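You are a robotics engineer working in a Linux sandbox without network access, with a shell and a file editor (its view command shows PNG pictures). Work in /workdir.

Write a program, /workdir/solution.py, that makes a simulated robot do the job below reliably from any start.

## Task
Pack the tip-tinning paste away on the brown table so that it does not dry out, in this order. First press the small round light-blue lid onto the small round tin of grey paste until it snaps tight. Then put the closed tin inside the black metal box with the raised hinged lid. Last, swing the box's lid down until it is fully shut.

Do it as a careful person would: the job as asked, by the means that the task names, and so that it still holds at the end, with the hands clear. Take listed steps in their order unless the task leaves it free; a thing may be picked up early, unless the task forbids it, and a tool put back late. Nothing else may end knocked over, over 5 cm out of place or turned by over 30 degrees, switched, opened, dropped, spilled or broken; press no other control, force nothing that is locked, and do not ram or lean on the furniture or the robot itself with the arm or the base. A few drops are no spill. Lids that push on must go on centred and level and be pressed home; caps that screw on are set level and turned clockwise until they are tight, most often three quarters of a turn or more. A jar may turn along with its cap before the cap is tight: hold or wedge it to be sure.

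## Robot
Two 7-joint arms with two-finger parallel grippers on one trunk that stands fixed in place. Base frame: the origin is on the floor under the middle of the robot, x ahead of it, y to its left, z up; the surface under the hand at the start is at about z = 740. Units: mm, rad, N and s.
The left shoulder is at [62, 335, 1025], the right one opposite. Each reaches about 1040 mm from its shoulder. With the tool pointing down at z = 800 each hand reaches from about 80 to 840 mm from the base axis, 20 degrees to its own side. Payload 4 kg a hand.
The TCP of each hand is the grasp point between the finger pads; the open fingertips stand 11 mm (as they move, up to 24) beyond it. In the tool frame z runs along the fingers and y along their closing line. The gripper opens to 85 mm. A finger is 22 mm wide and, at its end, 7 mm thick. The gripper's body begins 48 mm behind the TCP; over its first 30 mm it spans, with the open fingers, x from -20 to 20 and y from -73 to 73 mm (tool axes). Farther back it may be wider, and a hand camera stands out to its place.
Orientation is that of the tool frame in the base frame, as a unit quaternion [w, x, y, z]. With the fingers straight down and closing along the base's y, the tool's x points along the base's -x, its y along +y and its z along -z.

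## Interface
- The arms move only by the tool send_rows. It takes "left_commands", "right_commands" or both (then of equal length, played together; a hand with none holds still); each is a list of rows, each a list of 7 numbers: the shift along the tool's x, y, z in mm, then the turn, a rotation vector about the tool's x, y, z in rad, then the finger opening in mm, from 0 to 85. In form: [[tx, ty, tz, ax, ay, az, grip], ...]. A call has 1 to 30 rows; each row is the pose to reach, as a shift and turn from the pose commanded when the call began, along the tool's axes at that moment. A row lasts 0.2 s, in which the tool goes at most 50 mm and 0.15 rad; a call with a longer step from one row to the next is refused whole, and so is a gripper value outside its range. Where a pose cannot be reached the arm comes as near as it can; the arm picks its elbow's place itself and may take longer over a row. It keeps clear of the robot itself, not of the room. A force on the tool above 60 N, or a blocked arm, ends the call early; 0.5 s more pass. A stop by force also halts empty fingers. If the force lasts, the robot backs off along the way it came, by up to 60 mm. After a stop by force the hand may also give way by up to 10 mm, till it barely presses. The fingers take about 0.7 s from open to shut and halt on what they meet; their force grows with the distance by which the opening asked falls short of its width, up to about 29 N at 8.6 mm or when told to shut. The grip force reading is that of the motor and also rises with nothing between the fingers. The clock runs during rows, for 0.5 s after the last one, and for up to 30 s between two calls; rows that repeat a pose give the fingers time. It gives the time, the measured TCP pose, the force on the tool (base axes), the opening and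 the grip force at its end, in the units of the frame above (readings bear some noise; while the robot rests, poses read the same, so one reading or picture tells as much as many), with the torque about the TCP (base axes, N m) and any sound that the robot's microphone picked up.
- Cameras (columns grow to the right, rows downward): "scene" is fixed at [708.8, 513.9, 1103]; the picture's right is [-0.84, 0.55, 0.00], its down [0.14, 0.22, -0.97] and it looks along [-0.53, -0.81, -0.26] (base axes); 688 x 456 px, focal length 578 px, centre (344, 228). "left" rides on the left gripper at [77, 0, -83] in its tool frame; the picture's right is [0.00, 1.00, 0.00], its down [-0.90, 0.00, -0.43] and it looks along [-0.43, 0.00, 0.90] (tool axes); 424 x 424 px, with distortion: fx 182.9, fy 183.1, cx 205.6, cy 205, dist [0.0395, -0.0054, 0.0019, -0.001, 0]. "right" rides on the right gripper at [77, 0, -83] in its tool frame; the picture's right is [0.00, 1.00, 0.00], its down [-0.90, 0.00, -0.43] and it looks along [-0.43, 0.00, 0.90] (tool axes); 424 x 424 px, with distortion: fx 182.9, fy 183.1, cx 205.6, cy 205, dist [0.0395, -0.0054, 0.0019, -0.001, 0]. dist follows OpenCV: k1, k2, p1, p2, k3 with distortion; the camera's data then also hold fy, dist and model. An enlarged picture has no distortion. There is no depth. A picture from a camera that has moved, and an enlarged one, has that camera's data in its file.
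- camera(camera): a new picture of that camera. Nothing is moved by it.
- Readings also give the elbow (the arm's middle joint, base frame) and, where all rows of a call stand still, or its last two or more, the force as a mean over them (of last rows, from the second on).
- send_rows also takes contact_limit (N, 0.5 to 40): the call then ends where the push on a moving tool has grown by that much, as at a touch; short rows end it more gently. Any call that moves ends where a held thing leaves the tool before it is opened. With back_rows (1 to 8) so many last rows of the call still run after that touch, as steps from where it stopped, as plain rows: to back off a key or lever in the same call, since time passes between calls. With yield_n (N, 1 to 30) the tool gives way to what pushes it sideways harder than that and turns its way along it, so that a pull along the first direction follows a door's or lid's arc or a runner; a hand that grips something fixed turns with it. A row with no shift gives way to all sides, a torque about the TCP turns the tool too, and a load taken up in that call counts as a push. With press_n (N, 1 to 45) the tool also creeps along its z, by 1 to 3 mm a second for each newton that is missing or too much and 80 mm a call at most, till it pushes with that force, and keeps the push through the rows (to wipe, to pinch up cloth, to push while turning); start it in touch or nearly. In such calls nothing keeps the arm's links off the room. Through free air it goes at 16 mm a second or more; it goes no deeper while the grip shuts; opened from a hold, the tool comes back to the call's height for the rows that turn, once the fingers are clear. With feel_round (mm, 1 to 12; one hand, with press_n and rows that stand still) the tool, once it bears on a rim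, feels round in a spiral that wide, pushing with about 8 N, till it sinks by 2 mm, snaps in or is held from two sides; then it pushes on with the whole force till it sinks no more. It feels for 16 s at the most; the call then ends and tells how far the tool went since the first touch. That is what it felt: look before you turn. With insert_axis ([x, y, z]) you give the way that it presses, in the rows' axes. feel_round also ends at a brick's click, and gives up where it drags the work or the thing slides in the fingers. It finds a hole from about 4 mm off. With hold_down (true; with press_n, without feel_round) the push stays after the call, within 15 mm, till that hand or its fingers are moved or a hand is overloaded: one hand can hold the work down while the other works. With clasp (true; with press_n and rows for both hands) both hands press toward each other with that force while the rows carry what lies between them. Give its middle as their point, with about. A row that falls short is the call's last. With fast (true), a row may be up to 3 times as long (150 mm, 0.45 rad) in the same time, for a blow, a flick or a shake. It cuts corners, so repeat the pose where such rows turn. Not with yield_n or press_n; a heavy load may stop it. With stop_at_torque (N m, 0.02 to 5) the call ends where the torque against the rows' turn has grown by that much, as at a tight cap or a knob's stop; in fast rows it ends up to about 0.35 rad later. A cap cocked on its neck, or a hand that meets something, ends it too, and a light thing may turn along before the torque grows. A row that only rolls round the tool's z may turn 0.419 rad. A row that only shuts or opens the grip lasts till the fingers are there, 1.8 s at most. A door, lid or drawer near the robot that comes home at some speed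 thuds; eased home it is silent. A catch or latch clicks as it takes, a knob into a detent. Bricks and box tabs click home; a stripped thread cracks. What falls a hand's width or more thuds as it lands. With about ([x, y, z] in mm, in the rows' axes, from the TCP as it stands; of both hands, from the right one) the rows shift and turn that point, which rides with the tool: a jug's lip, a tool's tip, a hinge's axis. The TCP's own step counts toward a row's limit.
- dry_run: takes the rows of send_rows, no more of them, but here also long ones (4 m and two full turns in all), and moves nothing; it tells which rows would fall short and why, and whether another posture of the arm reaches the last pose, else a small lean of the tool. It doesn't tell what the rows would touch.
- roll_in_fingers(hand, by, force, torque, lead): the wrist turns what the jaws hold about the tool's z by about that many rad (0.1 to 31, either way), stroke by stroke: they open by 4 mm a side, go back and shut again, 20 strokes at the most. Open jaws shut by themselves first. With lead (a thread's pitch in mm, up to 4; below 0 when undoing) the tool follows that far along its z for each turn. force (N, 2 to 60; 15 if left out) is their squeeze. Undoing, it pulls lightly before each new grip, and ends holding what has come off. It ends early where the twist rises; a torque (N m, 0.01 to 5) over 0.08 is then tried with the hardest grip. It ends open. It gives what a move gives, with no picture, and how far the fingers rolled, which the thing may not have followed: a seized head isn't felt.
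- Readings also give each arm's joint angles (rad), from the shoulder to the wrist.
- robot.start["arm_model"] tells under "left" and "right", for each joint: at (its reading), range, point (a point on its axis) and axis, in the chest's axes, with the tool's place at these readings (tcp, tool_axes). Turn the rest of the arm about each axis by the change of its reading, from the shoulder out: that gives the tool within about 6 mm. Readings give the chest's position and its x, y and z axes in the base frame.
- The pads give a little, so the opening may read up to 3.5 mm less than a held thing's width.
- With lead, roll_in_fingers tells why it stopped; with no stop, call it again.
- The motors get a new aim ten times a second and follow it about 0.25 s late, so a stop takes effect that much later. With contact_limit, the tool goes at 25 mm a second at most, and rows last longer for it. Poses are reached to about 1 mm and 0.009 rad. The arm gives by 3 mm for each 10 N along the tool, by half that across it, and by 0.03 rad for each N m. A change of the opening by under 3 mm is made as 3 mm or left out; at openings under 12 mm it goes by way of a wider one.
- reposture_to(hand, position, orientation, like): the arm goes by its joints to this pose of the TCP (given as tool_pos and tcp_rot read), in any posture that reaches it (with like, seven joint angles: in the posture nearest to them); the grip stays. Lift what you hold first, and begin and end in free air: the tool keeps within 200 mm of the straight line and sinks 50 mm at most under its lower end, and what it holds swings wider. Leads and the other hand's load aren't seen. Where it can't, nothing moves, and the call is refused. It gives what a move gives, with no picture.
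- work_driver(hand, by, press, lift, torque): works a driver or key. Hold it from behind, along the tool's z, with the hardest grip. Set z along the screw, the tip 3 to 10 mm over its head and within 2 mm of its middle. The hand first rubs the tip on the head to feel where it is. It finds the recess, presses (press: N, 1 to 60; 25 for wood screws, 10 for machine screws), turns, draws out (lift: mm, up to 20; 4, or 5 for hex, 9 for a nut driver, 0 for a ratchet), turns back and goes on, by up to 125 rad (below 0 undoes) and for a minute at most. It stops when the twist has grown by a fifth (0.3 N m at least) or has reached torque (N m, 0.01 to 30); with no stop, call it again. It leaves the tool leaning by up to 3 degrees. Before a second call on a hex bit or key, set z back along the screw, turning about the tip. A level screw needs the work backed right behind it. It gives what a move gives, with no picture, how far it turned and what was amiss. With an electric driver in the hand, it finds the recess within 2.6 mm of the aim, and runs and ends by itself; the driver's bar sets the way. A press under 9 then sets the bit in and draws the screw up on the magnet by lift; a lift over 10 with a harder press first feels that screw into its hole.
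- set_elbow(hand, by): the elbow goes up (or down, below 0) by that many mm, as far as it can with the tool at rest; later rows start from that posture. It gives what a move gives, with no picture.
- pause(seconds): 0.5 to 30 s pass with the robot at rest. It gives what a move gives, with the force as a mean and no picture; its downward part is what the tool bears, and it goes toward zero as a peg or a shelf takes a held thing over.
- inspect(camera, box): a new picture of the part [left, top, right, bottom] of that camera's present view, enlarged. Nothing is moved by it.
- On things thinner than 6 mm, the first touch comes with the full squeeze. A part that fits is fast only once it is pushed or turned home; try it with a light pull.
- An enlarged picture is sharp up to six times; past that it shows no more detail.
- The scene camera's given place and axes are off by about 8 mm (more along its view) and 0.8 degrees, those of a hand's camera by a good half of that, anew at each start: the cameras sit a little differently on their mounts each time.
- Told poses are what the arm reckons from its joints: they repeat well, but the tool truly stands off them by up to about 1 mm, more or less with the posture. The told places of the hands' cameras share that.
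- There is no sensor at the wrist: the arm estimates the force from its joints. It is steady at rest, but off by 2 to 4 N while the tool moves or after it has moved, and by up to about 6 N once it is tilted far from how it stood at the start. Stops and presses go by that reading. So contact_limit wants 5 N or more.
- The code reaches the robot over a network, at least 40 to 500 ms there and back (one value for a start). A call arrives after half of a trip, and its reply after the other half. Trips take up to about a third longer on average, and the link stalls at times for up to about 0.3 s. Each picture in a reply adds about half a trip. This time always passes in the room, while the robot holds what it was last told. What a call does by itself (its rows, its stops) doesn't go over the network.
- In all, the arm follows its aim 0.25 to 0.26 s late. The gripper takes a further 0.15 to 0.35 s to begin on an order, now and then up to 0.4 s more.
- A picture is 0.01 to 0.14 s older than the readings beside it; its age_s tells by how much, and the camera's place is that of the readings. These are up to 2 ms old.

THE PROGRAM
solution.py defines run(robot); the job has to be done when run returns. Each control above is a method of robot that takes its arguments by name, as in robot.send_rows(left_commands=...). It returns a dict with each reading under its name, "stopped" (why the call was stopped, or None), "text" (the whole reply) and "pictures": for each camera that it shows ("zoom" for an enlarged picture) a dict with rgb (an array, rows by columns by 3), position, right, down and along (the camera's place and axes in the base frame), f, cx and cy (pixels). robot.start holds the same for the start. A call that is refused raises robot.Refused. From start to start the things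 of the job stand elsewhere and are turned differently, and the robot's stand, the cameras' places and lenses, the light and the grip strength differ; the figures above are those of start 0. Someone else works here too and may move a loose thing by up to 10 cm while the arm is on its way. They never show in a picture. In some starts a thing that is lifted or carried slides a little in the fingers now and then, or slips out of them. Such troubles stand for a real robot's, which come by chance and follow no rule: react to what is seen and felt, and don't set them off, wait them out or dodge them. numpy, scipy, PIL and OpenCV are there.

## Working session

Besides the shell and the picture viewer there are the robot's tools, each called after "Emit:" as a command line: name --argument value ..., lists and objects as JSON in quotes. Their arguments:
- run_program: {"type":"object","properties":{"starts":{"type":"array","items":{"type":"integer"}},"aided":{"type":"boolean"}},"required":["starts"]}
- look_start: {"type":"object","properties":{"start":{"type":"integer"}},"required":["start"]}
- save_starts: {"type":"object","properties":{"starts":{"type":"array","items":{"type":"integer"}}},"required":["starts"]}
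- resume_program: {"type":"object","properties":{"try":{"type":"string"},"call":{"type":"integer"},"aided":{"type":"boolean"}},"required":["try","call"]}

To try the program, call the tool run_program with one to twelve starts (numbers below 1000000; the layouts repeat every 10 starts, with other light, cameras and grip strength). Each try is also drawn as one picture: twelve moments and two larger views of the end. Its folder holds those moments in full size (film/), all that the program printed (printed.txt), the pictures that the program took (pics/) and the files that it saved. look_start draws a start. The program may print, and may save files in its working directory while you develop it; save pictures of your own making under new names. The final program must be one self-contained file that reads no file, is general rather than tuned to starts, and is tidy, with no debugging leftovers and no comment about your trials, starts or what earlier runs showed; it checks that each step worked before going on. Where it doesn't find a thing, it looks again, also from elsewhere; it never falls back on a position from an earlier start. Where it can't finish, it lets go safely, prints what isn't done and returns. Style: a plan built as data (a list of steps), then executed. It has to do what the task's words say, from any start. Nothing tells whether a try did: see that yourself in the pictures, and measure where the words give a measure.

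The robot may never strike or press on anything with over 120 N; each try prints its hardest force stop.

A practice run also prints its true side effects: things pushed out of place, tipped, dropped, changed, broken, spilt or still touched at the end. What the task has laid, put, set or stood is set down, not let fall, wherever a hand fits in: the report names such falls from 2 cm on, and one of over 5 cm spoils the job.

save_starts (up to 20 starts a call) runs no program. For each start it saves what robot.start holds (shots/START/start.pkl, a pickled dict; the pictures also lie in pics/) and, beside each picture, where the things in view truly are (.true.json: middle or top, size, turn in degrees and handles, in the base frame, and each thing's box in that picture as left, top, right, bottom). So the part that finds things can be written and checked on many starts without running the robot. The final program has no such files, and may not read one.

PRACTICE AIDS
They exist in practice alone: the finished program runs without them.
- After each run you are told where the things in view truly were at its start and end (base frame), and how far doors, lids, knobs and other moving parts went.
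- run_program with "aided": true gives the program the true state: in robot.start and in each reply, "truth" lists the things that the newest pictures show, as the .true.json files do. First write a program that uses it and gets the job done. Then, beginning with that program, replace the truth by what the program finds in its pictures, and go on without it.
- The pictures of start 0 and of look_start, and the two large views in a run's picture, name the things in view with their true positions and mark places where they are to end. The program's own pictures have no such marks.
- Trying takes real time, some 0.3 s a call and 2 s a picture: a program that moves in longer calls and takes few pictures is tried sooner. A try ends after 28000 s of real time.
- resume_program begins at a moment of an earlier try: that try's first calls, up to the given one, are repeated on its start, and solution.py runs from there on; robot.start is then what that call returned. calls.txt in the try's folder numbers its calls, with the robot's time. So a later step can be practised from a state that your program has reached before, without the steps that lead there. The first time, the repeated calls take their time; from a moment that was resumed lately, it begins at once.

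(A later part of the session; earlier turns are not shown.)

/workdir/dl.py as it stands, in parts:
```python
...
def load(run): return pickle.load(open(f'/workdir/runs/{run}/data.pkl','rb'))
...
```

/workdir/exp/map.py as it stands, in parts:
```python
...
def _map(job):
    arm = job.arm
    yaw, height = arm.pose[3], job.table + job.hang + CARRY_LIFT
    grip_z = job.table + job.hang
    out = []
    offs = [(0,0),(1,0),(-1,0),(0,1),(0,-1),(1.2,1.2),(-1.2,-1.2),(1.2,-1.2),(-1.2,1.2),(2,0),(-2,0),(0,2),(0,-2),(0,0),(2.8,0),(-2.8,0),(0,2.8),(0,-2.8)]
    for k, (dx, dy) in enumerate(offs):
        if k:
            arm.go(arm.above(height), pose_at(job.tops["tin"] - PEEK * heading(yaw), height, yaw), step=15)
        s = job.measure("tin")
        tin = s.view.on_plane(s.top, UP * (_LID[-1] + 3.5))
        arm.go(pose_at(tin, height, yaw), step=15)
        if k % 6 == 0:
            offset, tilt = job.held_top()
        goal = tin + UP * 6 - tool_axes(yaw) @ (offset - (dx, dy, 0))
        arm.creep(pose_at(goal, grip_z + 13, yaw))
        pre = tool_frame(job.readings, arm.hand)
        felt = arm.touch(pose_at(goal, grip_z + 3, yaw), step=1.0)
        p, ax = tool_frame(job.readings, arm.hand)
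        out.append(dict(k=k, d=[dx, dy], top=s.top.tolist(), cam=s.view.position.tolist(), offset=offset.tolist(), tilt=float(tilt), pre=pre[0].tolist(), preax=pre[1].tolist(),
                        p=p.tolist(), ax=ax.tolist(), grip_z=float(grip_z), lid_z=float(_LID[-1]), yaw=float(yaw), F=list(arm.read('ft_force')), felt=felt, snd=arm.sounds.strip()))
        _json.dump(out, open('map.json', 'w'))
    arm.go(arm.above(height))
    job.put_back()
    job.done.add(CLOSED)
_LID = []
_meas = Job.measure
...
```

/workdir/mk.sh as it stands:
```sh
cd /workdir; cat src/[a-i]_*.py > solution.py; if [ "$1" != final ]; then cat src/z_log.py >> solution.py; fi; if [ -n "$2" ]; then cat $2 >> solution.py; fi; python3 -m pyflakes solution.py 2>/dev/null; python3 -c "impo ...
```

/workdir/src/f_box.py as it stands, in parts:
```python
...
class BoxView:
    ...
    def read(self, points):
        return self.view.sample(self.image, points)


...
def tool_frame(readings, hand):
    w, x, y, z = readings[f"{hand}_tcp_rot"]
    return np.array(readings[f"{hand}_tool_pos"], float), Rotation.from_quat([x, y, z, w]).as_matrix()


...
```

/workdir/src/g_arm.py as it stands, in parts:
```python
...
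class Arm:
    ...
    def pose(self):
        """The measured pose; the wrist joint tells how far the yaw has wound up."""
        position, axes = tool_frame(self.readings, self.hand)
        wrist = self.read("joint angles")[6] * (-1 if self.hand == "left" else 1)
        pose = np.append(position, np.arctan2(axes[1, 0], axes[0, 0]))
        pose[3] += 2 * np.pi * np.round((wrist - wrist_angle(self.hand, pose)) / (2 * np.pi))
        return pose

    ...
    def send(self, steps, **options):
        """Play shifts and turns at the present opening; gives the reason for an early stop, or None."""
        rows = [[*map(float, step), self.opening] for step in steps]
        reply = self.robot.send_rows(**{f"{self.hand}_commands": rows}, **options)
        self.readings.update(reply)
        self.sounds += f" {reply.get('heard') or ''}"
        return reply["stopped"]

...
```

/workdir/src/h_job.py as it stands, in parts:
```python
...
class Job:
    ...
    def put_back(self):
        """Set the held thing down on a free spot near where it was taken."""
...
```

```bash
cd /workdir && cat > exp/mapshow.py <<'EOF'
import json,glob,sys,numpy as np
for f in sorted(glob.glob(f'/workdir/runs/{sys.argv[1]}*/map.json')):
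    D=json.load(open(f)); print(f, 'yaw',round(np.degrees(D[0]['yaw'])),'grip',round(D[0]['grip_z'],1),'lid_z',round(D[0]['lid_z'],1))
    prev=None
    for r in D:
        top,cam=np.array(r['top']),np.array(r['cam']); ax=np.array(r['ax'])
        tin=cam+(top-cam)*(r['lid_z']+3.5-cam[2])/(top[2]-cam[2])
        off=np.array(r['offset']); lid=np.array(r['p'])+ax@off; pre=np.array(r['pre'])+np.array(r['preax'])@off
        e=(lid-tin)@ax; e0=(pre-tin)@ax
        mv='' if prev is None else np.round((tin-prev)@ax,1)[:2]
        prev=tin
        print(f"  {r['d']} pre {np.round(e0[:2],1)} at {np.round(e[:2],1)} |{np.hypot(*e[:2]):.1f}| h {r['p'][2]-r['grip_z']:.1f} ringz {top[2]-r['lid_z']:.1f} off {np.round(off,1)} tilt {np.degrees(r['tilt']):.1f} tin moved before {mv} {r['snd']}")
EOF
python3 exp/mapshow.py 008
```

```text
/workdir/runs/008_start22/map.json yaw -150 grip 765.4 lid_z 746.7
  [0, 0] pre [ 0.4 -0.2] at [0.2 0.3] |0.4| h 9.9 ringz 4.0 off [-0.6  0.2 19.1] tilt 0.0 tin moved before  
  [1, 0] pre [1.6 0.1] at [ 1.6 -0. ] |1.6| h 10.0 ringz 3.8 off [-0.6  0.2 19.1] tilt 0.0 tin moved before [-1.7  0.6] 
  [-1, 0] pre [-0.7  0.3] at [-1.   0.3] |1.0| h 8.4 ringz 3.8 off [-0.6  0.2 19.1] tilt 0.0 tin moved before [0.1 0.3] 
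  [0, 1] pre [0.2 1.3] at [-0.1  1.1] |1.1| h 8.4 ringz 3.8 off [-0.6  0.2 19.1] tilt 0.0 tin moved before [-0.2 -0.1] 
  [0, -1] pre [ 0.8 -0.9] at [ 0.4 -1.3] |1.3| h 9.9 ringz 3.7 off [-0.6  0.2 19.1] tilt 0.0 tin moved before [0.6 0.5] 
  [1.2, 1.2] pre [1.6 1.7] at [1.2 1.2] |1.7| h 10.1 ringz 3.7 off [-0.6  0.2 19.1] tilt 0.0 tin moved before [-0.1  0.3] 
  [-1.2, -1.2] pre [-1.  -0.8] at [-1.3 -1.8] |2.2| h 8.7 ringz 3.7 off [-1.1 -0.  19.6] tilt 0.6 tin moved before [-0.3 -0. ] 
  [1.2, -1.2] pre [1.3 0.1] at [ 0.9 -0.1] |0.9| h 9.9 ringz 3.9 off [-1.1 -0.  19.6] tilt 0.6 tin moved before [ 0.1 -0.4] 
  [-1.2, 1.2] pre [-0.7  1.1] at [-0.8  0.9] |1.2| h 8.5 ringz 4.0 off [-1.1 -0.  19.6] tilt 0.6 tin moved before [-0.2  0. ] 
  [2, 0] pre [2.1 0.2] at [ 2.  -0.1] |2.0| h 10.0 ringz 3.8 off [-1.1 -0.  19.6] tilt 0.6 tin moved before [0.2 0.7] 
  [-2, 0] pre [-1.7  0.6] at [-2.  -0.1] |2.0| h 8.7 ringz 3.7 off [-1.1 -0.  19.6] tilt 0.6 tin moved before [-0.  -0.1] 
/workdir/runs/008_start23/map.json yaw -65 grip 765.4 lid_z 746.4
  [0, 0] pre [-1.   0.1] at [-0.5 -0.6] |0.7| h 8.3 ringz 4.0 off [-0.6  0.3 19.5] tilt 0.3 tin moved before  
  [1, 0] pre [1.1 0.4] at [1.  0.1] |1.0| h 9.8 ringz 3.7 off [-0.6  0.3 19.5] tilt 0.3 tin moved before [ 0.2 -0.2] 
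  [-1, 0] pre [-1.2 -0.3] at [-0.9 -0.2] |1.0| h 8.3 ringz 3.7 off [-0.6  0.3 19.5] tilt 0.3 tin moved before [-0.6 -0.2] 
  [0, 1] pre [0.2 1.2] at [0. 1.] |1.0| h 10.0 ringz 4.0 off [-0.6  0.3 19.5] tilt 0.3 tin moved before [-0.6  0. ] 
  [0, -1] pre [ 0.5 -1.3] at [ 0.9 -1.3] |1.5| h 9.8 ringz 3.8 off [-0.6  0.3 19.5] tilt 0.3 tin moved before [-1.5 -1.7] 
  [1.2, 1.2] pre [1.5 1.4] at [1.6 1.4] |2.1| h 9.8 ringz 3.9 off [-0.6  0.3 19.5] tilt 0.3 tin moved before [-1.6  1. ] 
  [-1.2, -1.2] pre [-1.7 -1.5] at [-1.5 -1.3] |2.0| h 9.9 ringz 4.1 off [-0.8  0.4 19.4] tilt 0.3 tin moved before [ 0.1 -0.2] 
  [1.2, -1.2] pre [ 1.2 -1.1] at [ 1.3 -1.4] |1.9| h 9.8 ringz 4.0 off [-0.8  0.4 19.4] tilt 0.3 tin moved before [-0.1  0.8] 
  [-1.2, 1.2] pre [-1.2  1. ] at [-1.2  0.4] |1.2| h 8.4 ringz 4.0 off [-0.8  0.4 19.4] tilt 0.3 tin moved before [-0.2  0. ] 
  [2, 0] pre [1.7 0.2] at [2.1 0.1] |2.1| h 9.9 ringz 3.9 off [-0.8  0.4 19.4] tilt 0.3 tin moved before [-0.6  0.9] 
  [-2, 0] pre [-1.9  0.1] at [-1.9  0.1] |1.9| h 8.4 ringz 4.1 off [-0.8  0.4 19.4] tilt 0.3 tin moved before [ 0.1 -0. ] 
  [0, 2] pre [-0.3  2.6] at [-0.1  2.1] |2.1| h 10.1 ringz 3.8 off [-0.8  0.4 19.4] tilt 0.3 tin moved before [-1.3  0.3] 
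  [0, -2] pre [-0.2 -1.5] at [ 0.3 -1.7] |1.8| h 9.9 ringz 3.9 off [-0.7 -0.  19.2] tilt 0.3 tin moved before [ 0.1 -0.5] 
  [0, 0] pre [ 0.3 -0.5] at [ 0.2 -0.4] |0.5| h 9.7 ringz 3.9 off [-0.7 -0.  19.2] tilt 0.3 tin moved before [-0.8  1.1] 
  [2.8, 0] pre [3.4 0.2] at [3.5 0. ] |3.5| h 9.9 ringz 3.9 off [-0.7 -0.  19.2] tilt 0.3 tin moved before [-1.9  0.1] 
  [-2.8, 0] pre [-3.5  0.5] at [-3.3  0.6] |3.4| h 10.3 ringz 3.9 off [-0.7 -0.  19.2] tilt 0.3 tin moved before [-0.1 -0.1] 
  [0, 2.8] pre [-0.6  2.8] at [-0.4  2.7] |2.7| h 10.1 ringz 3.9 off [-0.7 -0.  19.2] tilt 0.3 tin moved before [ 0. -0.] 
  [0, -2.8] pre [ 0.3 -2.6] at [ 0.5 -2.7] |2.7| h 10.0 ringz 4.0 off [-0.7 -0.  19.2] tilt 0.3 tin moved before [-0.3 -0.2] 
/workdir/runs/008_start24/map.json yaw -145 grip 765.4 lid_z 746.3
  [0, 0] pre [-0.4 -0.5] at [-0.2 -0.8] |0.8| h 8.3 ringz 4.1 off [-0.1 -0.9 19.2] tilt 0.5 tin moved before  
  [1, 0] pre [1.2 0.3] at [ 1.4 -0.2] |1.4| h 10.0 ringz 3.9 off [-0.1 -0.9 19.2] tilt 0.5 tin moved before [ 0.1 -0.3] 
  [-1, 0] pre [-1.5 -0. ] at [-1.7 -0.5] |1.7| h 8.2 ringz 4.0 off [-0.1 -0.9 19.2] tilt 0.5 tin moved before [-2.6  0.3] 
  [0, 1] pre [-0.4  1.6] at [-0.6  0.8] |1.0| h 9.9 ringz 3.9 off [-0.1 -0.9 19.2] tilt 0.5 tin moved before [-1.1  0.8] 
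  [0, -1] pre [ 0.6 -0.6] at [ 0.5 -1.1] |1.2| h 8.2 ringz 4.2 off [-0.1 -0.9 19.2] tilt 0.5 tin moved before [-0.3 -1.9] 
  [1.2, 1.2] pre [1.3 1.2] at [1.1 1.4] |1.8| h 8.6 ringz 4.0 off [-0.1 -0.9 19.2] tilt 0.5 tin moved before [ 0.9 -0.1] 
  [-1.2, -1.2] pre [-0.8 -0.7] at [-0.9 -1.4] |1.7| h 8.4 ringz 4.1 off [ 0.3 -0.7 19.7] tilt 1.1 tin moved before [1.5 1.9] 
  [1.2, -1.2] pre [ 1.5 -1.3] at [ 1.3 -1.3] |1.8| h 9.9 ringz 3.8 off [ 0.3 -0.7 19.7] tilt 1.1 tin moved before [-0.6 -1.1] 
  [-1.2, 1.2] pre [-1.7  0.9] at [-1.7  0.5] |1.8| h 10.0 ringz 4.4 off [ 0.3 -0.7 19.7] tilt 1.1 tin moved before [-0.8  0.8] 
  [2, 0] pre [ 2.2 -0.8] at [ 2.2 -0.6] |2.3| h 10.1 ringz 4.3 off [ 0.3 -0.7 19.7] tilt 1.1 tin moved before [ 0.2 -0.1] 
  [-2, 0] pre [-2.3  0.3] at [-2.6  0.2] |2.6| h 10.1 ringz 4.0 off [ 0.3 -0.7 19.7] tilt 1.1 tin moved before [-0.1  0.1] 
  [0, 2] pre [0.2 1.8] at [0.3 0.7] |0.7| h 8.5 ringz 3.9 off [ 0.3 -0.7 19.7] tilt 1.1 tin moved before [ 0.2 -0. ] 
  [0, -2] pre [ 0.1 -1.6] at [ 0.2 -1.7] |1.7| h 10.0 ringz 4.0 off [-0.6 -0.7 19.3] tilt 0.3 tin moved before [0.2 1. ] 
  [0, 0] pre [ 1.1 -0.3] at [ 1.  -0.6] |1.1| h 10.1 ringz 4.1 off [-0.6 -0.7 19.3] tilt 0.3 tin moved before [-0.2 -0. ] 
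  [2.8, 0] pre [2.4 0.5] at [2.2 0.2] |2.2| h 9.9 ringz 4.2 off [-0.6 -0.7 19.3] tilt 0.3 tin moved before [-0.9  0.1] 
  [-2.8, 0] pre [-2.3  0.4] at [-2.5  0.2] |2.5| h 8.6 ringz 3.7 off [-0.6 -0.7 19.3] tilt 0.3 tin moved before [0.3 0.3] 
  [0, 2.8] pre [-0.7  3.3] at [-0.8  2.5] |2.6| h 10.0 ringz 4.4 off [-0.6 -0.7 19.3] tilt 0.3 tin moved before [-2.2  0.2] 
  [0, -2.8] pre [-0.1 -2.9] at [-0.1 -2.9] |2.9| h 10.0 ringz 4.1 off [-0.6 -0.7 19.3] tilt 0.3 tin moved before [ 0.3 -0.3] 
/workdir/runs/008_start25/map.json yaw -80 grip 765.3 lid_z 746.7
  [0, 0] pre [-0.1 -0.4] at [ 0.2 -0.9] |0.9| h 8.0 ringz 4.2 off [-0.3  0.1 18.8] tilt 0.4 tin moved before  
  [1, 0] pre [ 0.8 -0.2] at [ 0.9 -0.2] |0.9| h 9.7 ringz 4.2 off [-0.3  0.1 18.8] tilt 0.4 tin moved before [ 0.9 -0.5] 
  [-1, 0] pre [-1.4 -0.1] at [-1.1 -0.6] |1.2| h 8.3 ringz 3.9 off [-0.3  0.1 18.8] tilt 0.4 tin moved before [-0.9 -0.1] 
  [0, 1] pre [0.9 1.5] at [0.8 1. ] |1.3| h 9.9 ringz 4.3 off [-0.3  0.1 18.8] tilt 0.4 tin moved before [ 0.1 -0.1] 
  [0, -1] pre [ 0. -1.] at [ 0.1 -1.4] |1.4| h 8.4 ringz 4.3 off [-0.3  0.1 18.8] tilt 0.4 tin moved before [-0.6 -0.7] 
  [1.2, 1.2] pre [1.2 2. ] at [0.8 1.1] |1.4| h 8.6 ringz 4.3 off [-0.3  0.1 18.8] tilt 0.4 tin moved before [ 0.6 -0.9] 
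  [-1.2, -1.2] pre [-1.  -0.6] at [-1.4 -1.5] |2.0| h 9.9 ringz 4.0 off [-0.6  0.3 19.2] tilt 1.2 tin moved before [1.5 1. ] 
  [1.2, -1.2] pre [ 1.3 -1.1] at [ 1.2 -1.5] |1.9| h 9.9 ringz 4.1 off [-0.6  0.3 19.2] tilt 1.2 tin moved before [0.7 1.2] 
  [-1.2, 1.2] pre [-1.3  1.5] at [-1.8  1.1] |2.1| h 9.8 ringz 4.3 off [-0.6  0.3 19.2] tilt 1.2 tin moved before [-0.2 -0.2] 
  [2, 0] pre [ 2.3 -0.1] at [ 2.3 -0.2] |2.3| h 9.7 ringz 4.2 off [-0.6  0.3 19.2] tilt 1.2 tin moved before [ 1.6 -1.7] 
  [-2, 0] pre [-1.7 -0.7] at [-1.9 -0.6] |2.0| h 8.4 ringz 4.3 off [-0.6  0.3 19.2] tilt 1.2 tin moved before [ 0.1 -0.2] 
  [0, 2] pre [-0.3  2.1] at [0.1 1.7] |1.7| h 8.4 ringz 4.2 off [-0.6  0.3 19.2] tilt 1.2 tin moved before [-0.6 -0.7] 
  [0, -2] pre [-0.5 -1.9] at [-0.4 -1.7] |1.7| h 9.8 ringz 4.6 off [-0.5  0.2 19.4] tilt 0.1 tin moved before [0.6 1.8] 
  [0, 0] pre [-0.4 -0.1] at [-0.6 -0.3] |0.7| h 8.4 ringz 4.1 off [-0.5  0.2 19.4] tilt 0.1 tin moved before [0.5 0.6] 
  [2.8, 0] pre [ 2.6 -0.2] at [ 2.8 -0.1] |2.8| h 10.0 ringz 4.2 off [-0.5  0.2 19.4] tilt 0.1 tin moved before [0.4 0.1] 
  [-2.8, 0] pre [-3.  -0.2] at [-2.9 -0.3] |2.9| h 10.1 ringz 4.2 off [-0.5  0.2 19.4] tilt 0.1 tin moved before [ 0.1 -0.3] 
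  [0, 2.8] pre [0.1 2.8] at [-0.2  2.7] |2.7| h 10.2 ringz 4.0 off [-0.5  0.2 19.4] tilt 0.1 tin moved before [0.2 0.5] 
  [0, -2.8] pre [ 0.2 -3.7] at [ 0.2 -3.7] |3.7| h 10.0 ringz 4.3 off [-0.5  0.2 19.4] tilt 0.1 tin moved before [-0.5 -0.3] 
/workdir/runs/008_start26/map.json yaw 25 grip 766.0 lid_z 746.6
  [0, 0] pre [-0.1  0.2] at [ 0.3 -0.2] |0.4| h 8.4 ringz 3.6 off [-0.1 -0.1 19.9] tilt 0.2 tin moved before  
  [1, 0] pre [0.8 0.1] at [ 1.  -0.1] |1.0| h 9.8 ringz 3.8 off [-0.1 -0.1 19.9] tilt 0.2 tin moved before [0.5 0.1] 
  [-1, 0] pre [-1.  -0.1] at [-0.8 -0. ] |0.8| h 9.8 ringz 3.7 off [-0.1 -0.1 19.9] tilt 0.2 tin moved before [-1.5 -0.5] 
  [0, 1] pre [-0.   0.7] at [0.2 0.5] |0.5| h 8.2 ringz 3.6 off [-0.1 -0.1 19.9] tilt 0.2 tin moved before [ 0.5 -2.4] 
  [0, -1] pre [ 0.2 -0.7] at [-0. -1.] |1.0| h 8.2 ringz 3.7 off [-0.1 -0.1 19.9] tilt 0.2 tin moved before [0.4 0.6] 
  [1.2, 1.2] pre [1.5 1. ] at [1.3 0.7] |1.5| h 9.9 ringz 3.7 off [-0.1 -0.1 19.9] tilt 0.2 tin moved before [ 0.1 -0.5] 
  [-1.2, -1.2] pre [-1.1 -1.5] at [-1.2 -1.3] |1.8| h 8.3 ringz 3.6 off [-0.2 -0.3 19.8] tilt 0.2 tin moved before [ 0. -0.] 
  [1.2, -1.2] pre [ 0.7 -1.8] at [ 1. -2.] |2.2| h 8.3 ringz 3.7 off [-0.2 -0.3 19.8] tilt 0.2 tin moved before [-1.  -0.3] 
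  [-1.2, 1.2] pre [-1.1  1.3] at [-1.2  1.6] |2.0| h 9.8 ringz 3.5 off [-0.2 -0.3 19.8] tilt 0.2 tin moved before [ 0.9 -0.9] 
  [2, 0] pre [ 2.  -0.4] at [ 1.7 -0.2] |1.7| h 10.0 ringz 3.6 off [-0.2 -0.3 19.8] tilt 0.2 tin moved before [0.2 0. ] 
  [-2, 0] pre [-1.5  0.7] at [-1.3 -0.2] |1.3| h 9.6 ringz 3.8 off [-0.2 -0.3 19.8] tilt 0.2 tin moved before [ 0.1 -0. ] 
  [0, 2] pre [0.3 2.2] at [0.1 2. ] |2.0| h 9.8 ringz 3.7 off [-0.2 -0.3 19.8] tilt 0.2 tin moved before [ 0.7 -1. ] 
  [0, -2] pre [ 0.1 -1.6] at [ 0.2 -2.3] |2.3| h 10.0 ringz 3.8 off [-0.2 -0.3 19.8] tilt 0.3 tin moved before [-0.1 -0.2] 
  [0, 0] pre [ 0.2 -0.3] at [-0.1 -0. ] |0.1| h 8.3 ringz 3.5 off [-0.2 -0.3 19.8] tilt 0.3 tin moved before [-0.2  0.9] 
  [2.8, 0] pre [2.4 0.3] at [ 2.6 -0.1] |2.6| h 9.8 ringz 3.6 off [-0.2 -0.3 19.8] tilt 0.3 tin moved before [-0.   0.9] 
  [-2.8, 0] pre [-2.8  0. ] at [-2.8 -0.1] |2.8| h 9.8 ringz 3.4 off [-0.2 -0.3 19.8] tilt 0.3 tin moved before [ 0.4 -0.2] 
  [0, 2.8] pre [0.  2.7] at [0.3 2.5] |2.6| h 9.9 ringz 3.6 off [-0.2 -0.3 19.8] tilt 0.3 tin moved before [-0.1  0. ] 
  [0, -2.8] pre [-0.8 -2.4] at [-0.3 -2.2] |2.3| h 9.7 ringz 3.6 off [-0.2 -0.3 19.8] tilt 0.3 tin moved before [0.2 0. ] 
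```

```bash
cd /workdir && grep -v "^choose" runs/008_start21/log.txt | cut -c1-170 | sed -n 20,75p; echo ......; grep -n -A40 "left the tool" runs/008_start22/log.txt | cut -c1-170 | head -60
```

```text
  r t=36.8 n=13 {'contact_limit': 10} p=[479.3, 98.2, 804.9] yaw=90 F=[-0.7, 1.4, 1.3] w=50.3 g=0.1 ely=-154.9  
sight -> S([479.54, 98.5, 747.31] r13.5 seen 0.89 tilt 0.0) lid
locate_box -> True Box(394.1,1.3,144.9,101.1) doubt 3.1 merits [0.66, 0.65, 0.65, 0.65, -0.4] 
!! pick_up_lid Trouble('the box has been moved') ['pick_up']
  r t=39.5 n=4  p=[478.9, 98.5, 932.6] yaw=90 F=[-1.2, 0.9, -0.5] w=50.3 g=0.0 ely=-172.2  
== find_lid_and_tin
locate_box -> True Box(394.1,3.1,144.5,101.2) doubt 2.3 merits [1.08, 1.07, 1.07, 1.07, 1.05] 
identify -> (lid, S([482.02, 88.85, 746.99] r13.5 seen 1.00 tilt 0.0)) [480.0, 90.0, 748.0]
identify -> (tin, S([408.58, -181.58, 760.07] r15.1 seen 0.69 tilt 0.0)) [410.0, -192.0, 748.0]
== pick_up_lid
  r t=43.4 n=8  p=[481.6, 89.4, 932.5] yaw=40 F=[-1.1, 1.6, 0.1] w=50.3 g=0.0 ely=-162.0  
sight -> S([480.0, 98.3, 745.53] r13.5 seen 1.00 tilt 0.0) lid
locate_box -> True Box(395.0,5.9,145.1,101.0) doubt 2.5 merits [0.96, 0.96, 0.96, 0.96, 0.94] 
  r t=45.5 n=1  p=[480.3, 98.3, 932.3] yaw=45 F=[-1.2, 0.5, -0.9] w=50.3 g=0.1 ely=-159.0  
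  r t=51.1 n=13 {'contact_limit': 10} p=[480.4, 98.2, 804.8] yaw=45 F=[-0.7, 0.2, 1.7] w=50.3 g=0.0 ely=-138.0  
sight -> S([479.5, 98.87, 747.33] r13.5 seen 1.00 tilt 0.0) lid
locate_box -> True Box(395.0,5.9,145.1,101.0) doubt 2.5 merits [0.64, 0.63, 0.62, 0.62, 0.62] 
  r t=54.4 n=5 {'contact_limit': 10} p=[479.5, 98.5, 774.4] yaw=45 F=[-0.1, 0.9, 1.1] w=50.3 g=0.0 ely=-129.9  
  r t=57.0 n=14 {'contact_limit': 6} p=[479.5, 98.9, 760.2] yaw=45 F=[-2.0, 0.1, 2.3] w=50.3 g=0.1 ely=-126.0  stopped in row 10 (right hand): the force on the tool chang
  r t=57.8 n=1  p=[479.7, 98.9, 763.7] yaw=45 F=[-1.3, -0.2, -1.3] w=50.3 g=0.1 ely=-127.2  
sight -> S([479.03, 99.12, 747.6] r13.5 seen 1.00 tilt 0.0) lid
  r t=59.1 n=1  p=[479.6, 99.3, 764.9] yaw=45 F=[-0.7, 0.1, 1.9] w=34.0 g=25.6 ely=-126.9  
== bring_lid_to_tin
  r t=61.9 n=10  p=[570.0, 20.4, 786.9] yaw=45 F=[-0.3, 0.7, -0.6] w=34.0 g=25.7 ely=-184.0  
locate_box -> True Box(397.5,5.1,144.7,101.0) doubt 3.5 merits [0.87, 0.87, 0.87, 0.87, 0.87] 
  r t=65.5 n=9  p=[494.6, -130.6, 786.9] yaw=45 F=[-0.1, -0.4, 1.2] w=34.0 g=25.3 ely=-282.1  
locate_box -> True Box(393.3,3.5,145.2,100.5) doubt 4.8 merits [0.47, 0.47, 0.44, 0.44, -0.53] 
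  r t=69.0 n=9  p=[384.7, -224.7, 786.4] yaw=45 F=[1.4, 1.0, 0.0] w=34.0 g=26.2 ely=-322.9  
locate_box -> True Box(393.3,3.5,145.2,100.5) doubt 4.8 merits [0.31, 0.31, 0.3, 0.21, -0.2] 
sight -> None tin
identify -> (tin, S([380.67, -227.09, 762.76] r15.1 seen 0.88 tilt 0.0)) [376.0, -238.0, 747.23]
  r t=72.5 n=5  p=[345.5, -262.9, 786.3] yaw=45 F=[0.1, 1.0, 0.3] w=34.0 g=25.7 ely=-339.0  
locate_box -> True Box(393.6,-6.3,145.2,101.6) doubt 6.8 merits [0.53, 0.53, 0.53, 0.53, 0.53] 
  r t=74.7 n=3  p=[345.5, -262.7, 786.1] yaw=45 F=[0.1, 0.8, 0.3] w=34.0 g=25.8 ely=-339.0  
locate_box -> True Box(394.9,-10.3,144.5,101.6) doubt 6.8 merits [0.56, 0.56, 0.56, 0.56, 0.56] 
sight -> None tin
identify -> (tin, S([341.11, -265.86, 762.4] r15.1 seen 0.94 tilt 0.0)) [334.0, -272.0, 747.23]
  r t=78.2 n=5  p=[306.1, -301.0, 786.5] yaw=45 F=[-0.5, -0.9, -0.7] w=34.0 g=25.6 ely=-353.9  
locate_box -> True Box(396.6,-11.2,144.8,101.6) doubt 6.5 merits [0.65, 0.65, 0.65, 0.65, 0.63] 
sight -> None tin
identify -> (tin, S([302.01, -304.21, 762.62] r15.1 seen 0.97 tilt 0.0)) [294.0, -310.0, 747.23]
!! bring_lid_to_tin Trouble('the tin is not where it was') []
  r t=83.0 n=9  p=[428.2, -206.2, 786.0] yaw=45 F=[-1.2, -0.9, -0.4] w=34.0 g=26.0 ely=-318.9  
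locate_box -> True Box(399.4,-13.3,144.2,98.8) doubt 6.8 merits [0.28, 0.28, 0.28, 0.25, 0.1] 
  r t=86.7 n=9  p=[539.9, -84.1, 786.7] yaw=45 F=[-1.9, 1.1, -0.2] w=34.0 g=25.3 ely=-255.0  
locate_box -> True Box(398.7,-5.0,145.4,100.6) doubt 4.8 merits [0.67, 0.67, 0.67, 0.66, 0.24] 
  r t=90.7 n=9  p=[556.6, 53.5, 786.7] yaw=45 F=[-0.7, -1.4, -0.3] w=34.0 g=25.7 ely=-161.0  
locate_box -> True Box(398.7,-6.8,144.9,100.7) doubt 6.0 merits [0.8, 0.8, 0.8, 0.8, 0.8] 
  r t=93.6 n=6  p=[479.1, 99.0, 787.2] yaw=45 F=[-0.8, -0.1, 0.1] w=34.0 g=25.5 ely=-131.2  
locate_box -> True Box(400.2,-1.9,144.8,100.7) doubt 5.7 merits [0.62, 0.62, 0.62, 0.62, 0.62] 
  r t=95.7 n=2 {'contact_limit': 10} p=[478.6, 99.0, 775.9] yaw=45 F=[-0.9, 0.2, 0.8] w=34.0 g=26.3 ely=-128.1  
  r t=97.9 n=9 {'contact_limit': 6} p=[478.0, 99.1, 765.0] yaw=45 F=[0.0, 0.3, 2.8] w=34.0 g=25.8 ely=-124.9  stopped in row 8 (right hand): the force on the tool changed
  r t=99.1 n=1  p=[478.0, 99.2, 764.9] yaw=45 F=[0.1, 0.2, 2.3] w=45.9 g=0.1 ely=-125.0  
  r t=100.8 n=5  p=[477.9, 100.0, 931.4] yaw=45 F=[-1.0, -0.4, 0.8] w=45.9 g=0.1 ely=-154.9  
== find_lid_and_tin
locate_box -> True Box(397.2,4.0,144.7,101.0) doubt 2.8 merits [0.9, 0.88, 0.88, 0.88, 0.81] 
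......
92:  l t=106.2 n=3  p=[341.9, 74.7, 787.2] yaw=-150 F=[1.0, 2.0, -0.3] w=20.4 g=0.0 ely=214.0  stopped in row 3 (left hand): the held thing left the tool; the commanded p
93-  l t=107.4 n=1  p=[342.0, 74.6, 787.2] yaw=-150 F=[1.0, 1.8, 0.0] w=46.2 g=0.0 ely=214.0  
94-  l t=108.8 n=4  p=[341.2, 74.7, 932.6] yaw=-150 F=[1.1, 0.8, -0.9] w=46.2 g=0.0 ely=283.9  
95-== find_lid_and_tin
96-locate_box -> True Box(372.0,-255.4,47.3,100.6) doubt 5.7 merits [0.66, 0.66, 0.66, 0.66, 0.66] 
97-identify -> (None, None) [708.0, -560.0, 748.33]
98-identify -> (lid, S([353.28, 84.79, 762.06] r13.5 seen 0.74 tilt 17.1)) [356.0, 86.0, 748.33]
99-identify -> (lid, S([776.46, 52.98, 675.67] r13.5 seen 0.65 tilt 7.6)) [710.0, -22.0, 748.33]
100-identify -> (None, None) [356.0, 560.0, 748.33]
101-identify -> (None, None) [386.0, 370.0, 748.33]
102-identify -> (None, None) [708.0, -396.0, 748.33]
103-identify -> (None, None) [672.0, -318.0, 748.33]
104-identify -> (None, None) [688.0, -362.0, 748.33]
105-== pick_up_lid
106-choose [357.43, 87.55, 761.3, -2.36] room 7.342
107-  l t=113.6 n=4  p=[358.1, 88.1, 932.3] yaw=-135 F=[-1.3, 0.4, 0.7] w=46.2 g=0.0 ely=284.1  
108-  l t=114.8 n=1  p=[357.9, 87.7, 932.4] yaw=-135 F=[-0.8, -0.2, 0.8] w=50.3 g=0.1 ely=283.1  
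109-sight -> S([353.43, 83.76, 758.47] r13.5 seen 0.71 tilt 13.4) lid
110-locate_box -> True Box(372.2,-254.6,47.1,100.8) doubt 5.8 merits [0.7, 0.7, 0.7, 0.7, -0.45] 
111-choose [353.43, 83.76, 761.3, -2.36] room 3.560
112-  l t=117.0 n=1  p=[353.1, 83.7, 932.3] yaw=-135 F=[-0.1, 0.6, 0.9] w=50.3 g=0.0 ely=281.9  
113-  l t=122.7 n=13 {'contact_limit': 10} p=[353.3, 83.8, 804.9] yaw=-135 F=[-0.6, 2.0, 1.3] w=50.3 g=0.1 ely=227.0  
114-sight -> S([355.06, 86.25, 752.63] r13.5 seen 1.00 tilt 20.7) lid
115-locate_box -> True Box(372.5,-254.3,46.9,100.7) doubt 5.8 merits [0.7, 0.7, 0.7, 0.7, -0.45] 
116-  l t=126.1 n=5 {'contact_limit': 10} p=[354.5, 86.6, 775.5] yaw=-135 F=[0.3, 1.8, 0.3] w=50.3 g=0.1 ely=211.9  
117-  l t=128.8 n=15 {'contact_limit': 6} p=[354.9, 85.9, 761.1] yaw=-135 F=[-0.6, 0.7, 2.3] w=50.3 g=0.5 ely=203.1  stopped in row 11 (left hand): the force on the tool 
118-  l t=129.6 n=1  p=[354.3, 86.6, 769.4] yaw=-135 F=[-0.7, 0.9, 0.2] w=50.3 g=0.0 ely=208.1  
119-sight -> None lid
120-!! pick_up_lid Trouble('the lid is not where it was') ['pick_up', '_m', 'measure']
121-  l t=131.5 n=5  p=[354.6, 86.5, 932.4] yaw=-135 F=[0.3, 1.4, 0.2] w=50.3 g=0.1 ely=285.0  
122-== find_lid_and_tin
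123-locate_box -> True Box(372.6,-254.0,47.0,100.9) doubt 5.8 merits [0.71, 0.71, 0.71, 0.71, -0.51] 
124-identify -> (None, None) [708.0, -560.0, 748.13]
125-identify -> (lid, S([353.34, 83.9, 758.26] r13.5 seen 0.71 tilt 13.1)) [356.0, 86.0, 748.13]
126-identify -> (None, None) [710.0, -22.0, 748.13]
127-identify -> (None, None) [716.0, -12.0, 748.13]
128-identify -> (None, None) [708.0, -396.0, 748.13]
129-identify -> (None, None) [672.0, -318.0, 748.13]
130-identify -> (None, None) [374.0, 230.0, 748.13]
131-identify -> (None, None) [760.0, 154.0, 748.13]
132-== pick_up_lid
```

```bash
cd /workdir && python3 - <<'EOF'
s=open('exp/map.py').read()
s=s.replace("offs = [(0,0),(1,0),(-1,0),(0,1),(0,-1),(1.2,1.2),(-1.2,-1.2),(1.2,-1.2),(-1.2,1.2),(2,0),(-2,0),(0,2),(0,-2),(0,0),(2.8,0),(-2.8,0),(0,2.8),(0,-2.8)]",
"offs = [(1.2,0),(-2.4,0),(-0.6,1.7),(-0.6,-1.9),(0.8,1.3),(-2,-1.6),(0.8,-1.6),(-2,1.3),(1.8,0),(-3,0),(-0.6,2.3),(-0.6,-2.5)]")
s=s.replace("        if k % 6 == 0:\n    ","        if k % 2 == 0:\n    ")
s=s.replace("        out.append(dict(","""        hs = []
        if p[2] - grip_z > 9.1:
            a = np.arange(1, 17) * np.pi / 4
            r = np.minimum(0.4 + 0.16 * np.arange(16), 1.8)
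            rows = [[q * np.cos(b), q * np.sin(b), 0, 0, 0, 0] for q, b in zip(r, a)] + [[0] * 6] * 2
            st = arm.send(rows, press_n=_FORCE[k % 2])
            arm.aim, arm.arrivals = tool_frame(job.readings, arm.hand), 1
            hs = [_FORCE[k % 2], round(arm.pose[2] - grip_z, 1), np.round((arm.pose[:3] - p) @ ax, 1).tolist(), list(arm.read('ft_force')), st]
        out.append(dict(""").replace("snd=arm.sounds.strip()","snd=arm.sounds.strip() + str(hs)")
s=s.replace("_LID = []","_LID = []; _FORCE = [3, 6]").replace("    job.put_back()\n","    job.picked_at = job.tops['tin']; job.put_back()\n")
open('exp/map2.py','w').write(s)
EOF
sh mk.sh dev exp/map2.py
```

```text
1304 solution.py
```

Emit:
run_program --starts '[23,24,25,27]'

```text
start 23: the program ran to its end; ended at 224 s after 129 calls; force stops 1, the hardest at 60 N; side effects: none; picture: runs/009_start23/film.png
truly, at the start (base frame, mm): tip tinner tin middle [413.0, 98.0, 745.0], turned -115.0 degrees; stencil tin middle [513.0, 25.0, 761.0], turned -172.0 degrees; stencil tin lid middle [521.0, -35.0, 831.0], turned to 100.0 degrees (shut 0.0, open 110.0); phone mainboard middle [635.0, -316.0, 746.0], turned -89.0 degrees; microfibre cloth middle [703.0, -102.0, 743.0], its own corners [[605.0, -9.0, 743.0], [609.0, -195.0, 743.0], [795.0, -192.0, 743.0], [791.0, -7.0, 743.0]], 100% lying open; board tray middle [665.0, -315.0, 747.0], turned -88.0 degrees; phone mainboard middle [700.0, -314.0, 746.0], turned -86.0 degrees; tip tinner lid middle [480.0, 150.0, 743.0], turned -90.0 degrees; flat precision screwdriver middle [756.0, 44.0, 746.0], turned 14.0 degrees; cross precision screwdriver middle [771.0, 90.0, 746.0], turned -6.0 degrees
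truly, at the end (base frame, mm): tip tinner tin middle [417.0, 96.0, 745.0], turned -107.0 degrees; stencil tin middle [513.0, 25.0, 761.0], turned -172.0 degrees; stencil tin lid middle [521.0, -35.0, 831.0], turned to 100.0 degrees (shut 0.0, open 110.0); tip tinner lid middle [407.0, 108.0, 749.0], turned -75.0 degrees; flat precision screwdriver middle [756.0, 44.0, 746.0], turned 14.0 degrees; cross precision screwdriver middle [771.0, 90.0, 746.0], turned -6.0 degrees; microfibre cloth middle [703.0, -102.0, 743.0], its own corners [[605.0, -9.0, 743.0], [609.0, -195.0, 743.0], [795.0, -192.0, 743.0], [791.0, -7.0, 743.0]], 100% lying open
truly, parts that move: stencil tin lid turns from 0 (shut) to 110 (open) degrees: 100 at the start, 100 to 100 on the way, 100 at the end
setback: the left arm stopped in row 5 (left hand): the held thing left the tool; the commanded pose is now the 
setback: the left arm stopped in row 4 (left hand): the held thing left the tool; the commanded pose is now the 
setback: the left arm stopped in row 3 (left hand): the held thing left the tool; the commanded pose is now the 
NOT done: the lid pressed onto the tin

start 24: the program ran to its end; ended at 172 s after 126 calls; force stops 0; side effects: none; picture: runs/009_start24/film.png
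truly, at the start (base frame, mm): tip tinner tin middle [527.0, 0.0, 745.0], turned -115.0 degrees; stencil tin middle [512.0, -300.0, 761.0], turned -138.0 degrees; stencil tin lid middle [553.0, -345.0, 831.0], turned to 100.0 degrees (shut 0.0, open 110.0); tip tinner lid middle [530.0, 150.0, 743.0], turned -90.0 degrees; microfibre cloth middle [753.0, -102.0, 743.0], its own corners [[655.0, -9.0, 743.0], [659.0, -195.0, 743.0], [845.0, -192.0, 743.0], [841.0, -7.0, 743.0]], 100% lying open; flat precision screwdriver middle [806.0, 44.0, 746.0], turned 14.0 degrees; cross precision screwdriver middle [821.0, 90.0, 746.0], turned -6.0 degrees; phone mainboard middle [685.0, -316.0, 746.0], turned -89.0 degrees
truly, at the end (base frame, mm): tip tinner tin middle [520.0, 4.0, 745.0], turned -129.0 degrees; stencil tin middle [512.0, -300.0, 761.0], turned -138.0 degrees; stencil tin lid middle [553.0, -345.0, 831.0], turned to 100.0 degrees (shut 0.0, open 110.0); tip tinner lid middle [522.0, -56.0, 743.0], turned -89.0 degrees; microfibre cloth middle [753.0, -102.0, 743.0], its own corners [[655.0, -9.0, 743.0], [659.0, -195.0, 743.0], [845.0, -192.0, 743.0], [841.0, -7.0, 743.0]], 100% lying open; flat precision screwdriver middle [806.0, 44.0, 746.0], turned 14.0 degrees; phone mainboard middle [685.0, -316.0, 746.0], turned -89.0 degrees; cross precision screwdriver middle [821.0, 90.0, 746.0], turned -6.0 degrees; board tray middle [715.0, -315.0, 747.0], turned -88.0 degrees; phone mainboard middle [750.0, -314.0, 746.0], turned -86.0 degrees; cotton swab middle [738.0, 279.0, 742.0], turned -138.0 degrees
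truly, parts that move: stencil tin lid turns from 0 (shut) to 110 (open) degrees: 100 at the start, 100 to 100 on the way, 100 at the end
done: the lid pressed onto the tin

start 25: the program ran to its end; ended at 208 s after 127 calls; force stops 0; side effects: none; picture: runs/009_start25/film.png
truly, at the start (base frame, mm): tip tinner tin middle [483.0, -93.0, 745.0], turned 175.0 degrees; stencil tin middle [393.0, -284.0, 761.0], turned 154.0 degrees; stencil tin lid middle [367.0, -338.0, 831.0], turned to 100.0 degrees (shut 0.0, open 110.0); tip tinner lid middle [480.0, 50.0, 743.0], turned -90.0 degrees; phone mainboard middle [635.0, -416.0, 746.0], turned -89.0 degrees; board tray middle [665.0, -415.0, 747.0], turned -88.0 degrees
truly, at the end (base frame, mm): tip tinner tin middle [484.0, -96.0, 745.0], turned 161.0 degrees; stencil tin middle [393.0, -284.0, 761.0], turned 154.0 degrees; stencil tin lid middle [367.0, -338.0, 831.0], turned to 100.0 degrees (shut 0.0, open 110.0); tip tinner lid middle [482.0, -156.0, 743.0], turned -90.0 degrees; microfibre cloth middle [703.0, -202.0, 743.0], its own corners [[605.0, -109.0, 743.0], [609.0, -295.0, 743.0], [795.0, -292.0, 743.0], [791.0, -106.0, 743.0]], 100% lying open; flat precision screwdriver middle [756.0, -56.0, 746.0], turned 14.0 degrees; cross precision screwdriver middle [771.0, -10.0, 746.0], turned -6.0 degrees; phone mainboard middle [635.0, -416.0, 746.0], turned -89.0 degrees; board tray middle [665.0, -415.0, 747.0], turned -88.0 degrees; phone mainboard middle [700.0, -414.0, 746.0], turned -86.0 degrees; cotton swab middle [726.0, 118.0, 742.0], turned -96.0 degrees; cotton swab middle [688.0, 180.0, 742.0], turned -138.0 degrees
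truly, parts that move: stencil tin lid turns from 0 (shut) to 110 (open) degrees: 100 at the start, 100 to 100 on the way, 100 at the end
done: the lid pressed onto the tin

start 27: the program ran to its end; ended at 205 s after 180 calls; force stops 0; side effects: none; picture: runs/009_start27/film.png
truly, at the start (base frame, mm): tip tinner tin middle [437.0, -51.0, 745.0], turned 144.0 degrees; stencil tin middle [517.0, -276.0, 761.0], turned 177.0 degrees; stencil tin lid middle [514.0, -336.0, 831.0], turned to 100.0 degrees (shut 0.0, open 110.0); tip tinner lid middle [530.0, 100.0, 743.0], turned -90.0 degrees; phone mainboard middle [685.0, -366.0, 746.0], turned -89.0 degrees
truly, at the end (base frame, mm): tip tinner tin middle [437.0, -52.0, 745.0], turned 142.0 degrees; stencil tin middle [517.0, -276.0, 761.0], turned 177.0 degrees; stencil tin lid middle [514.0, -336.0, 831.0], turned to 100.0 degrees (shut 0.0, open 110.0); tip tinner lid middle [436.0, -114.0, 743.0], turned -76.0 degrees; microfibre cloth middle [753.0, -152.0, 743.0], its own corners [[655.0, -59.0, 743.0], [659.0, -245.0, 743.0], [845.0, -242.0, 743.0], [841.0, -57.0, 743.0]], 100% lying open; phone mainboard middle [685.0, -366.0, 746.0], turned -89.0 degrees; board tray middle [715.0, -365.0, 747.0], turned -88.0 degrees; cross precision screwdriver middle [821.0, 40.0, 746.0], turned -6.0 degrees; phone mainboard middle [750.0, -364.0, 746.0], turned -86.0 degrees
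truly, parts that move: stencil tin lid turns from 0 (shut) to 110 (open) degrees: 100 at the start, 100 to 100 on the way, 100 at the end
setback: the left arm stopped in row 1 (left hand): the held thing left the tool; the commanded pose is now the 
done: the lid pressed onto the tin
```

```bash
cd /workdir && python3 exp/mapshow.py 009 | sed 's/pre \[[^]]*\]//; s/ringz [0-9.]* //'
```

```text
/workdir/runs/009_start23/map.json yaw -60 grip 765.3 lid_z 746.4
  [1.2, 0]  at [ 1.5 -0.3] |1.5| h 9.9 off [-0.9  0.2 19.5] tilt 0.3 tin moved before  [3, np.float64(8.3), [0.1, -0.0, 1.6], [0.1, 1.5, 1.5], None]
  [-2.4, 0]  at [-2.7 -0. ] |2.7| h 10.0 off [-0.9  0.2 19.5] tilt 0.3 tin moved before [1.1 0.4] [6, np.float64(9.8), [1.1, -1.1, 0.2], [0.0, 1.0, 5.5], None]
/workdir/runs/009_start24/map.json yaw -145 grip 765.5 lid_z 746.3
  [1.2, 0]  at [ 1.8 -0.8] |2.0| h 9.6 off [-0.4 -0.5 19.1] tilt 0.5 tin moved before  [3, np.float64(9.7), [-0.3, -1.0, -0.1], [0.4, -0.4, 3.2], None]
  [-2.4, 0]  at [-2.3 -0.3] |2.3| h 9.4 off [-0.4 -0.5 19.1] tilt 0.5 tin moved before [-1.8 -0.2] [6, np.float64(9.5), [-0.3, -1.0, -0.1], [0.8, 0.0, 6.3], None]
  [-0.6, 1.7]  at [-1.1  1.5] |1.9| h 8.3 off [-1.  -0.1 19.8] tilt 2.0 tin moved before [1.4 0.7] []
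  [-0.6, -1.9]  at [-0.4 -1.6] |1.7| h 9.8 off [-1.  -0.1 19.8] tilt 2.0 tin moved before [-0.2  1.8] [6, np.float64(9.9), [-0.3, -1.5, -0.1], [0.7, 0.3, 5.7], None]
  [0.8, 1.3]  at [0.9 0.9] |1.3| h 9.7 off [-0.4 -0.3 19.6] tilt 0.1 tin moved before [-0.   0.5] [3, np.float64(9.9), [0.5, 0.3, -0.2], [0.5, -1.6, 2.5], None]
  [-2, -1.6]  at [-1.7 -1.7] |2.4| h 9.9 off [-0.4 -0.3 19.6] tilt 0.1 tin moved before [-0.2 -0.5] [6, np.float64(9.9), [0.6, -1.8, 0.0], [0.6, -0.5, 6.1], None]
  [0.8, -1.6]  at [ 0.7 -1.4] |1.6| h 10.0 off [-0.6 -0.4 20.1] tilt 0.3 tin moved before [ 1.1 -1. ] [3, np.float64(9.8), [0.8, -1.0, 0.2], [1.5, -2.1, 2.6], None]
  [-2, 1.3]  at [-2.5  1.4] |2.8| h 9.8 off [-0.6 -0.4 20.1] tilt 0.3 tin moved before [-0.6  0. ] [6, np.float64(9.7), [-0.1, -0.7, 0.1], [1.0, -0.5, 5.9], None]
  [1.8, 0]  at [ 2.  -0.5] |2.1| h 9.6 off [-0.7 -0.8 19.6] tilt 0.1 tin moved before [-0.3 -0.1] [3, np.float64(9.6), [0.7, 0.1, 0.0], [1.2, -1.8, 2.3], None]
  [-3, 0]  at [-2.9 -0.3] |2.9| h 9.9 off [-0.7 -0.8 19.6] tilt 0.1 tin moved before [ 0.1 -0.1] [6, np.float64(9.2), [-0.0, -1.0, 0.7], [0.9, -0.6, 5.3], None]
  [-0.6, 2.3]  at [-0.3  1.9] |1.9| h 9.9 off [-0.7 -0.1 19.7] tilt 3.4 tin moved before [0.7 0.2] [3, np.float64(9.9), [0.4, 0.4, -0.0], [0.5, -2.7, 3.2], None]
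  [-0.6, -2.5]  at [-1. -3.] |3.2| h 9.8 off [-0.7 -0.1 19.7] tilt 3.4 tin moved before [2.5 5.9] [6, np.float64(9.8), [0.2, -0.8, -0.0], [1.5, -0.8, 6.4], None]
/workdir/runs/009_start25/map.json yaw -80 grip 765.3 lid_z 746.7
  [1.2, 0]  at [ 0.9 -0.3] |0.9| h 8.1 off [ 0.7 -0.  18.9] tilt 0.1 tin moved before  []
  [-2.4, 0]  at [-2.9  0.1] |2.9| h 9.6 off [ 0.7 -0.  18.9] tilt 0.1 tin moved before [1.3 0.2] [6, np.float64(9.5), [0.4, -1.2, 0.1], [1.7, -0.1, 6.4], None]
  [-0.6, 1.7]  at [-0.5  1.4] |1.5| h 9.8 off [ 1.   0.  19.2] tilt 0.2 tin moved before [ 0.1 -1. ] [3, np.float64(9.7), [0.4, 0.4, 0.1], [1.1, -0.5, 2.7], None]
  [-0.6, -1.9]  at [-0.5 -1.8] |1.8| h 9.7 off [ 1.   0.  19.2] tilt 0.2 tin moved before [ 1.2 -0. ] [6, np.float64(10.0), [1.0, -1.1, -0.3], [2.2, -1.0, 5.4], None]
  [0.8, 1.3]  at [1.3 1.3] |1.8| h 9.6 off [ 0.8  0.1 19. ] tilt 0.0 tin moved before [1.2 0.2] [3, np.float64(9.7), [0.9, -0.5, -0.1], [0.9, -0.1, 2.6], None]
  [-2, -1.6]  at [-2.5 -1.9] |3.2| h 10.0 off [ 0.8  0.1 19. ] tilt 0.0 tin moved before [-1.1 -0.8] [6, np.float64(10.0), [-0.2, -0.2, 0.0], [0.7, -0.1, 7.0], None]
  [0.8, -1.6]  at [ 1.  -2.1] |2.3| h 9.8 off [ 0.1  0.1 19.3] tilt 0.2 tin moved before [ 0.1 -0.1] [3, np.float64(9.9), [0.7, -0.2, -0.1], [1.5, -0.9, 2.7], None]
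  [-2, 1.3]  at [-2.4  1. ] |2.6| h 9.9 off [ 0.1  0.1 19.3] tilt 0.2 tin moved before [0.5 1.3] [6, np.float64(8.8), [0.9, -0.9, 1.1], [0.9, -2.4, 6.8], None]
  [1.8, 0]  at [ 1.3 -0.8] |1.5| h 10.0 off [-0.   0.4 19.3] tilt 2.5 tin moved before [-1.8  1.9] [3, np.float64(9.9), [1.0, -0.2, 0.1], [1.4, -0.8, 2.8], None]
  [-3, 0]  at [-3.6  0.1] |3.6| h 9.9 off [-0.   0.4 19.3] tilt 2.5 tin moved before [ 0.1 -0.9] [6, np.float64(9.9), [-0.2, -0.3, 0.0], [1.5, -0.2, 4.9], None]
  [-0.6, 2.3]  at [-0.5  2.1] |2.2| h 10.2 off [ 0.2  0.2 19.6] tilt 0.1 tin moved before [0.5 0.5] [3, np.float64(9.9), [1.1, 0.4, 0.3], [0.5, -0.7, 3.0], None]
  [-0.6, -2.5]  at [-1.3 -2.4] |2.7| h 10.2 off [ 0.2  0.2 19.6] tilt 0.1 tin moved before [ 0.6 -0.5] [6, np.float64(10.0), [0.4, -1.1, 0.2], [0.8, 0.3, 6.5], None]
/workdir/runs/009_start27/map.json yaw -50 grip 764.5 lid_z 746.5
  [1.2, 0]  at [1.2 0. ] |1.2| h 2.7 ringz -4.2 off [ 0.6 -0.6 18.2] tilt 0.2 tin moved before  []
  [-2.4, 0]  at [-2.8  0.4] |2.8| h 2.8 ringz -4.3 off [ 0.6 -0.6 18.2] tilt 0.2 tin moved before [-0.1  0.3] []
  [-0.6, 1.7]  at [-0.4  1.9] |2.0| h 3.1 ringz -4.2 off [ 0.3 -0.3 18.6] tilt 0.3 tin moved before [ 0.2 -0.1] []
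  [-0.6, -1.9]  at [-0.7 -1.9] |2.1| h 3.6 ringz -3.9 off [ 0.3 -0.3 18.6] tilt 0.3 tin moved before [-0.1  0.6] []
  [0.8, 1.3]  at [0.8 1.6] |1.8| h 3.2 ringz -4.1 off [ 0.7 -0.7 17.2] tilt 0.2 tin moved before [-0.1 -0.4] []
  [-2, -1.6]  at [-2.  -1.8] |2.7| h 2.6 ringz -3.8 off [ 0.7 -0.7 17.2] tilt 0.2 tin moved before [0.  0.7] []
  [0.8, -1.6]  at [ 1.2 -1.1] |1.6| h 3.6 ringz -4.1 off [ 0.2 -0.6 17.5] tilt 0.2 tin moved before [ 0.2 -0.2] []
  [-2, 1.3]  at [-1.7  0.9] |2.0| h 3.1 ringz -4.1 off [ 0.2 -0.6 17.5] tilt 0.2 tin moved before [-0.1 -0.2] []
  [1.8, 0]  at [2.5 0.4] |2.5| h 2.8 ringz -4.1 off [ 0.5 -0.6 17.7] tilt 0.2 tin moved before [0.2 0. ] []
  [-3, 0]  at [-2.7  0.4] |2.7| h 3.0 ringz -4.3 off [ 0.5 -0.6 17.7] tilt 0.2 tin moved before [-0.1  0.3] []
  [-0.6, 2.3]  at [-0.6 -0.8] |1.0| h 6.4 ringz -4.2 off [ 0.3 -0.6  7.1] tilt 0.2 tin moved before [ 0.  -0.2] []
  [-0.6, -2.5]  at [-1.  -2.2] |2.4| h 2.8 ringz -4.1 off [ 0.3 -0.6  7.1] tilt 0.2 tin moved before [-0.   0.4] []
```

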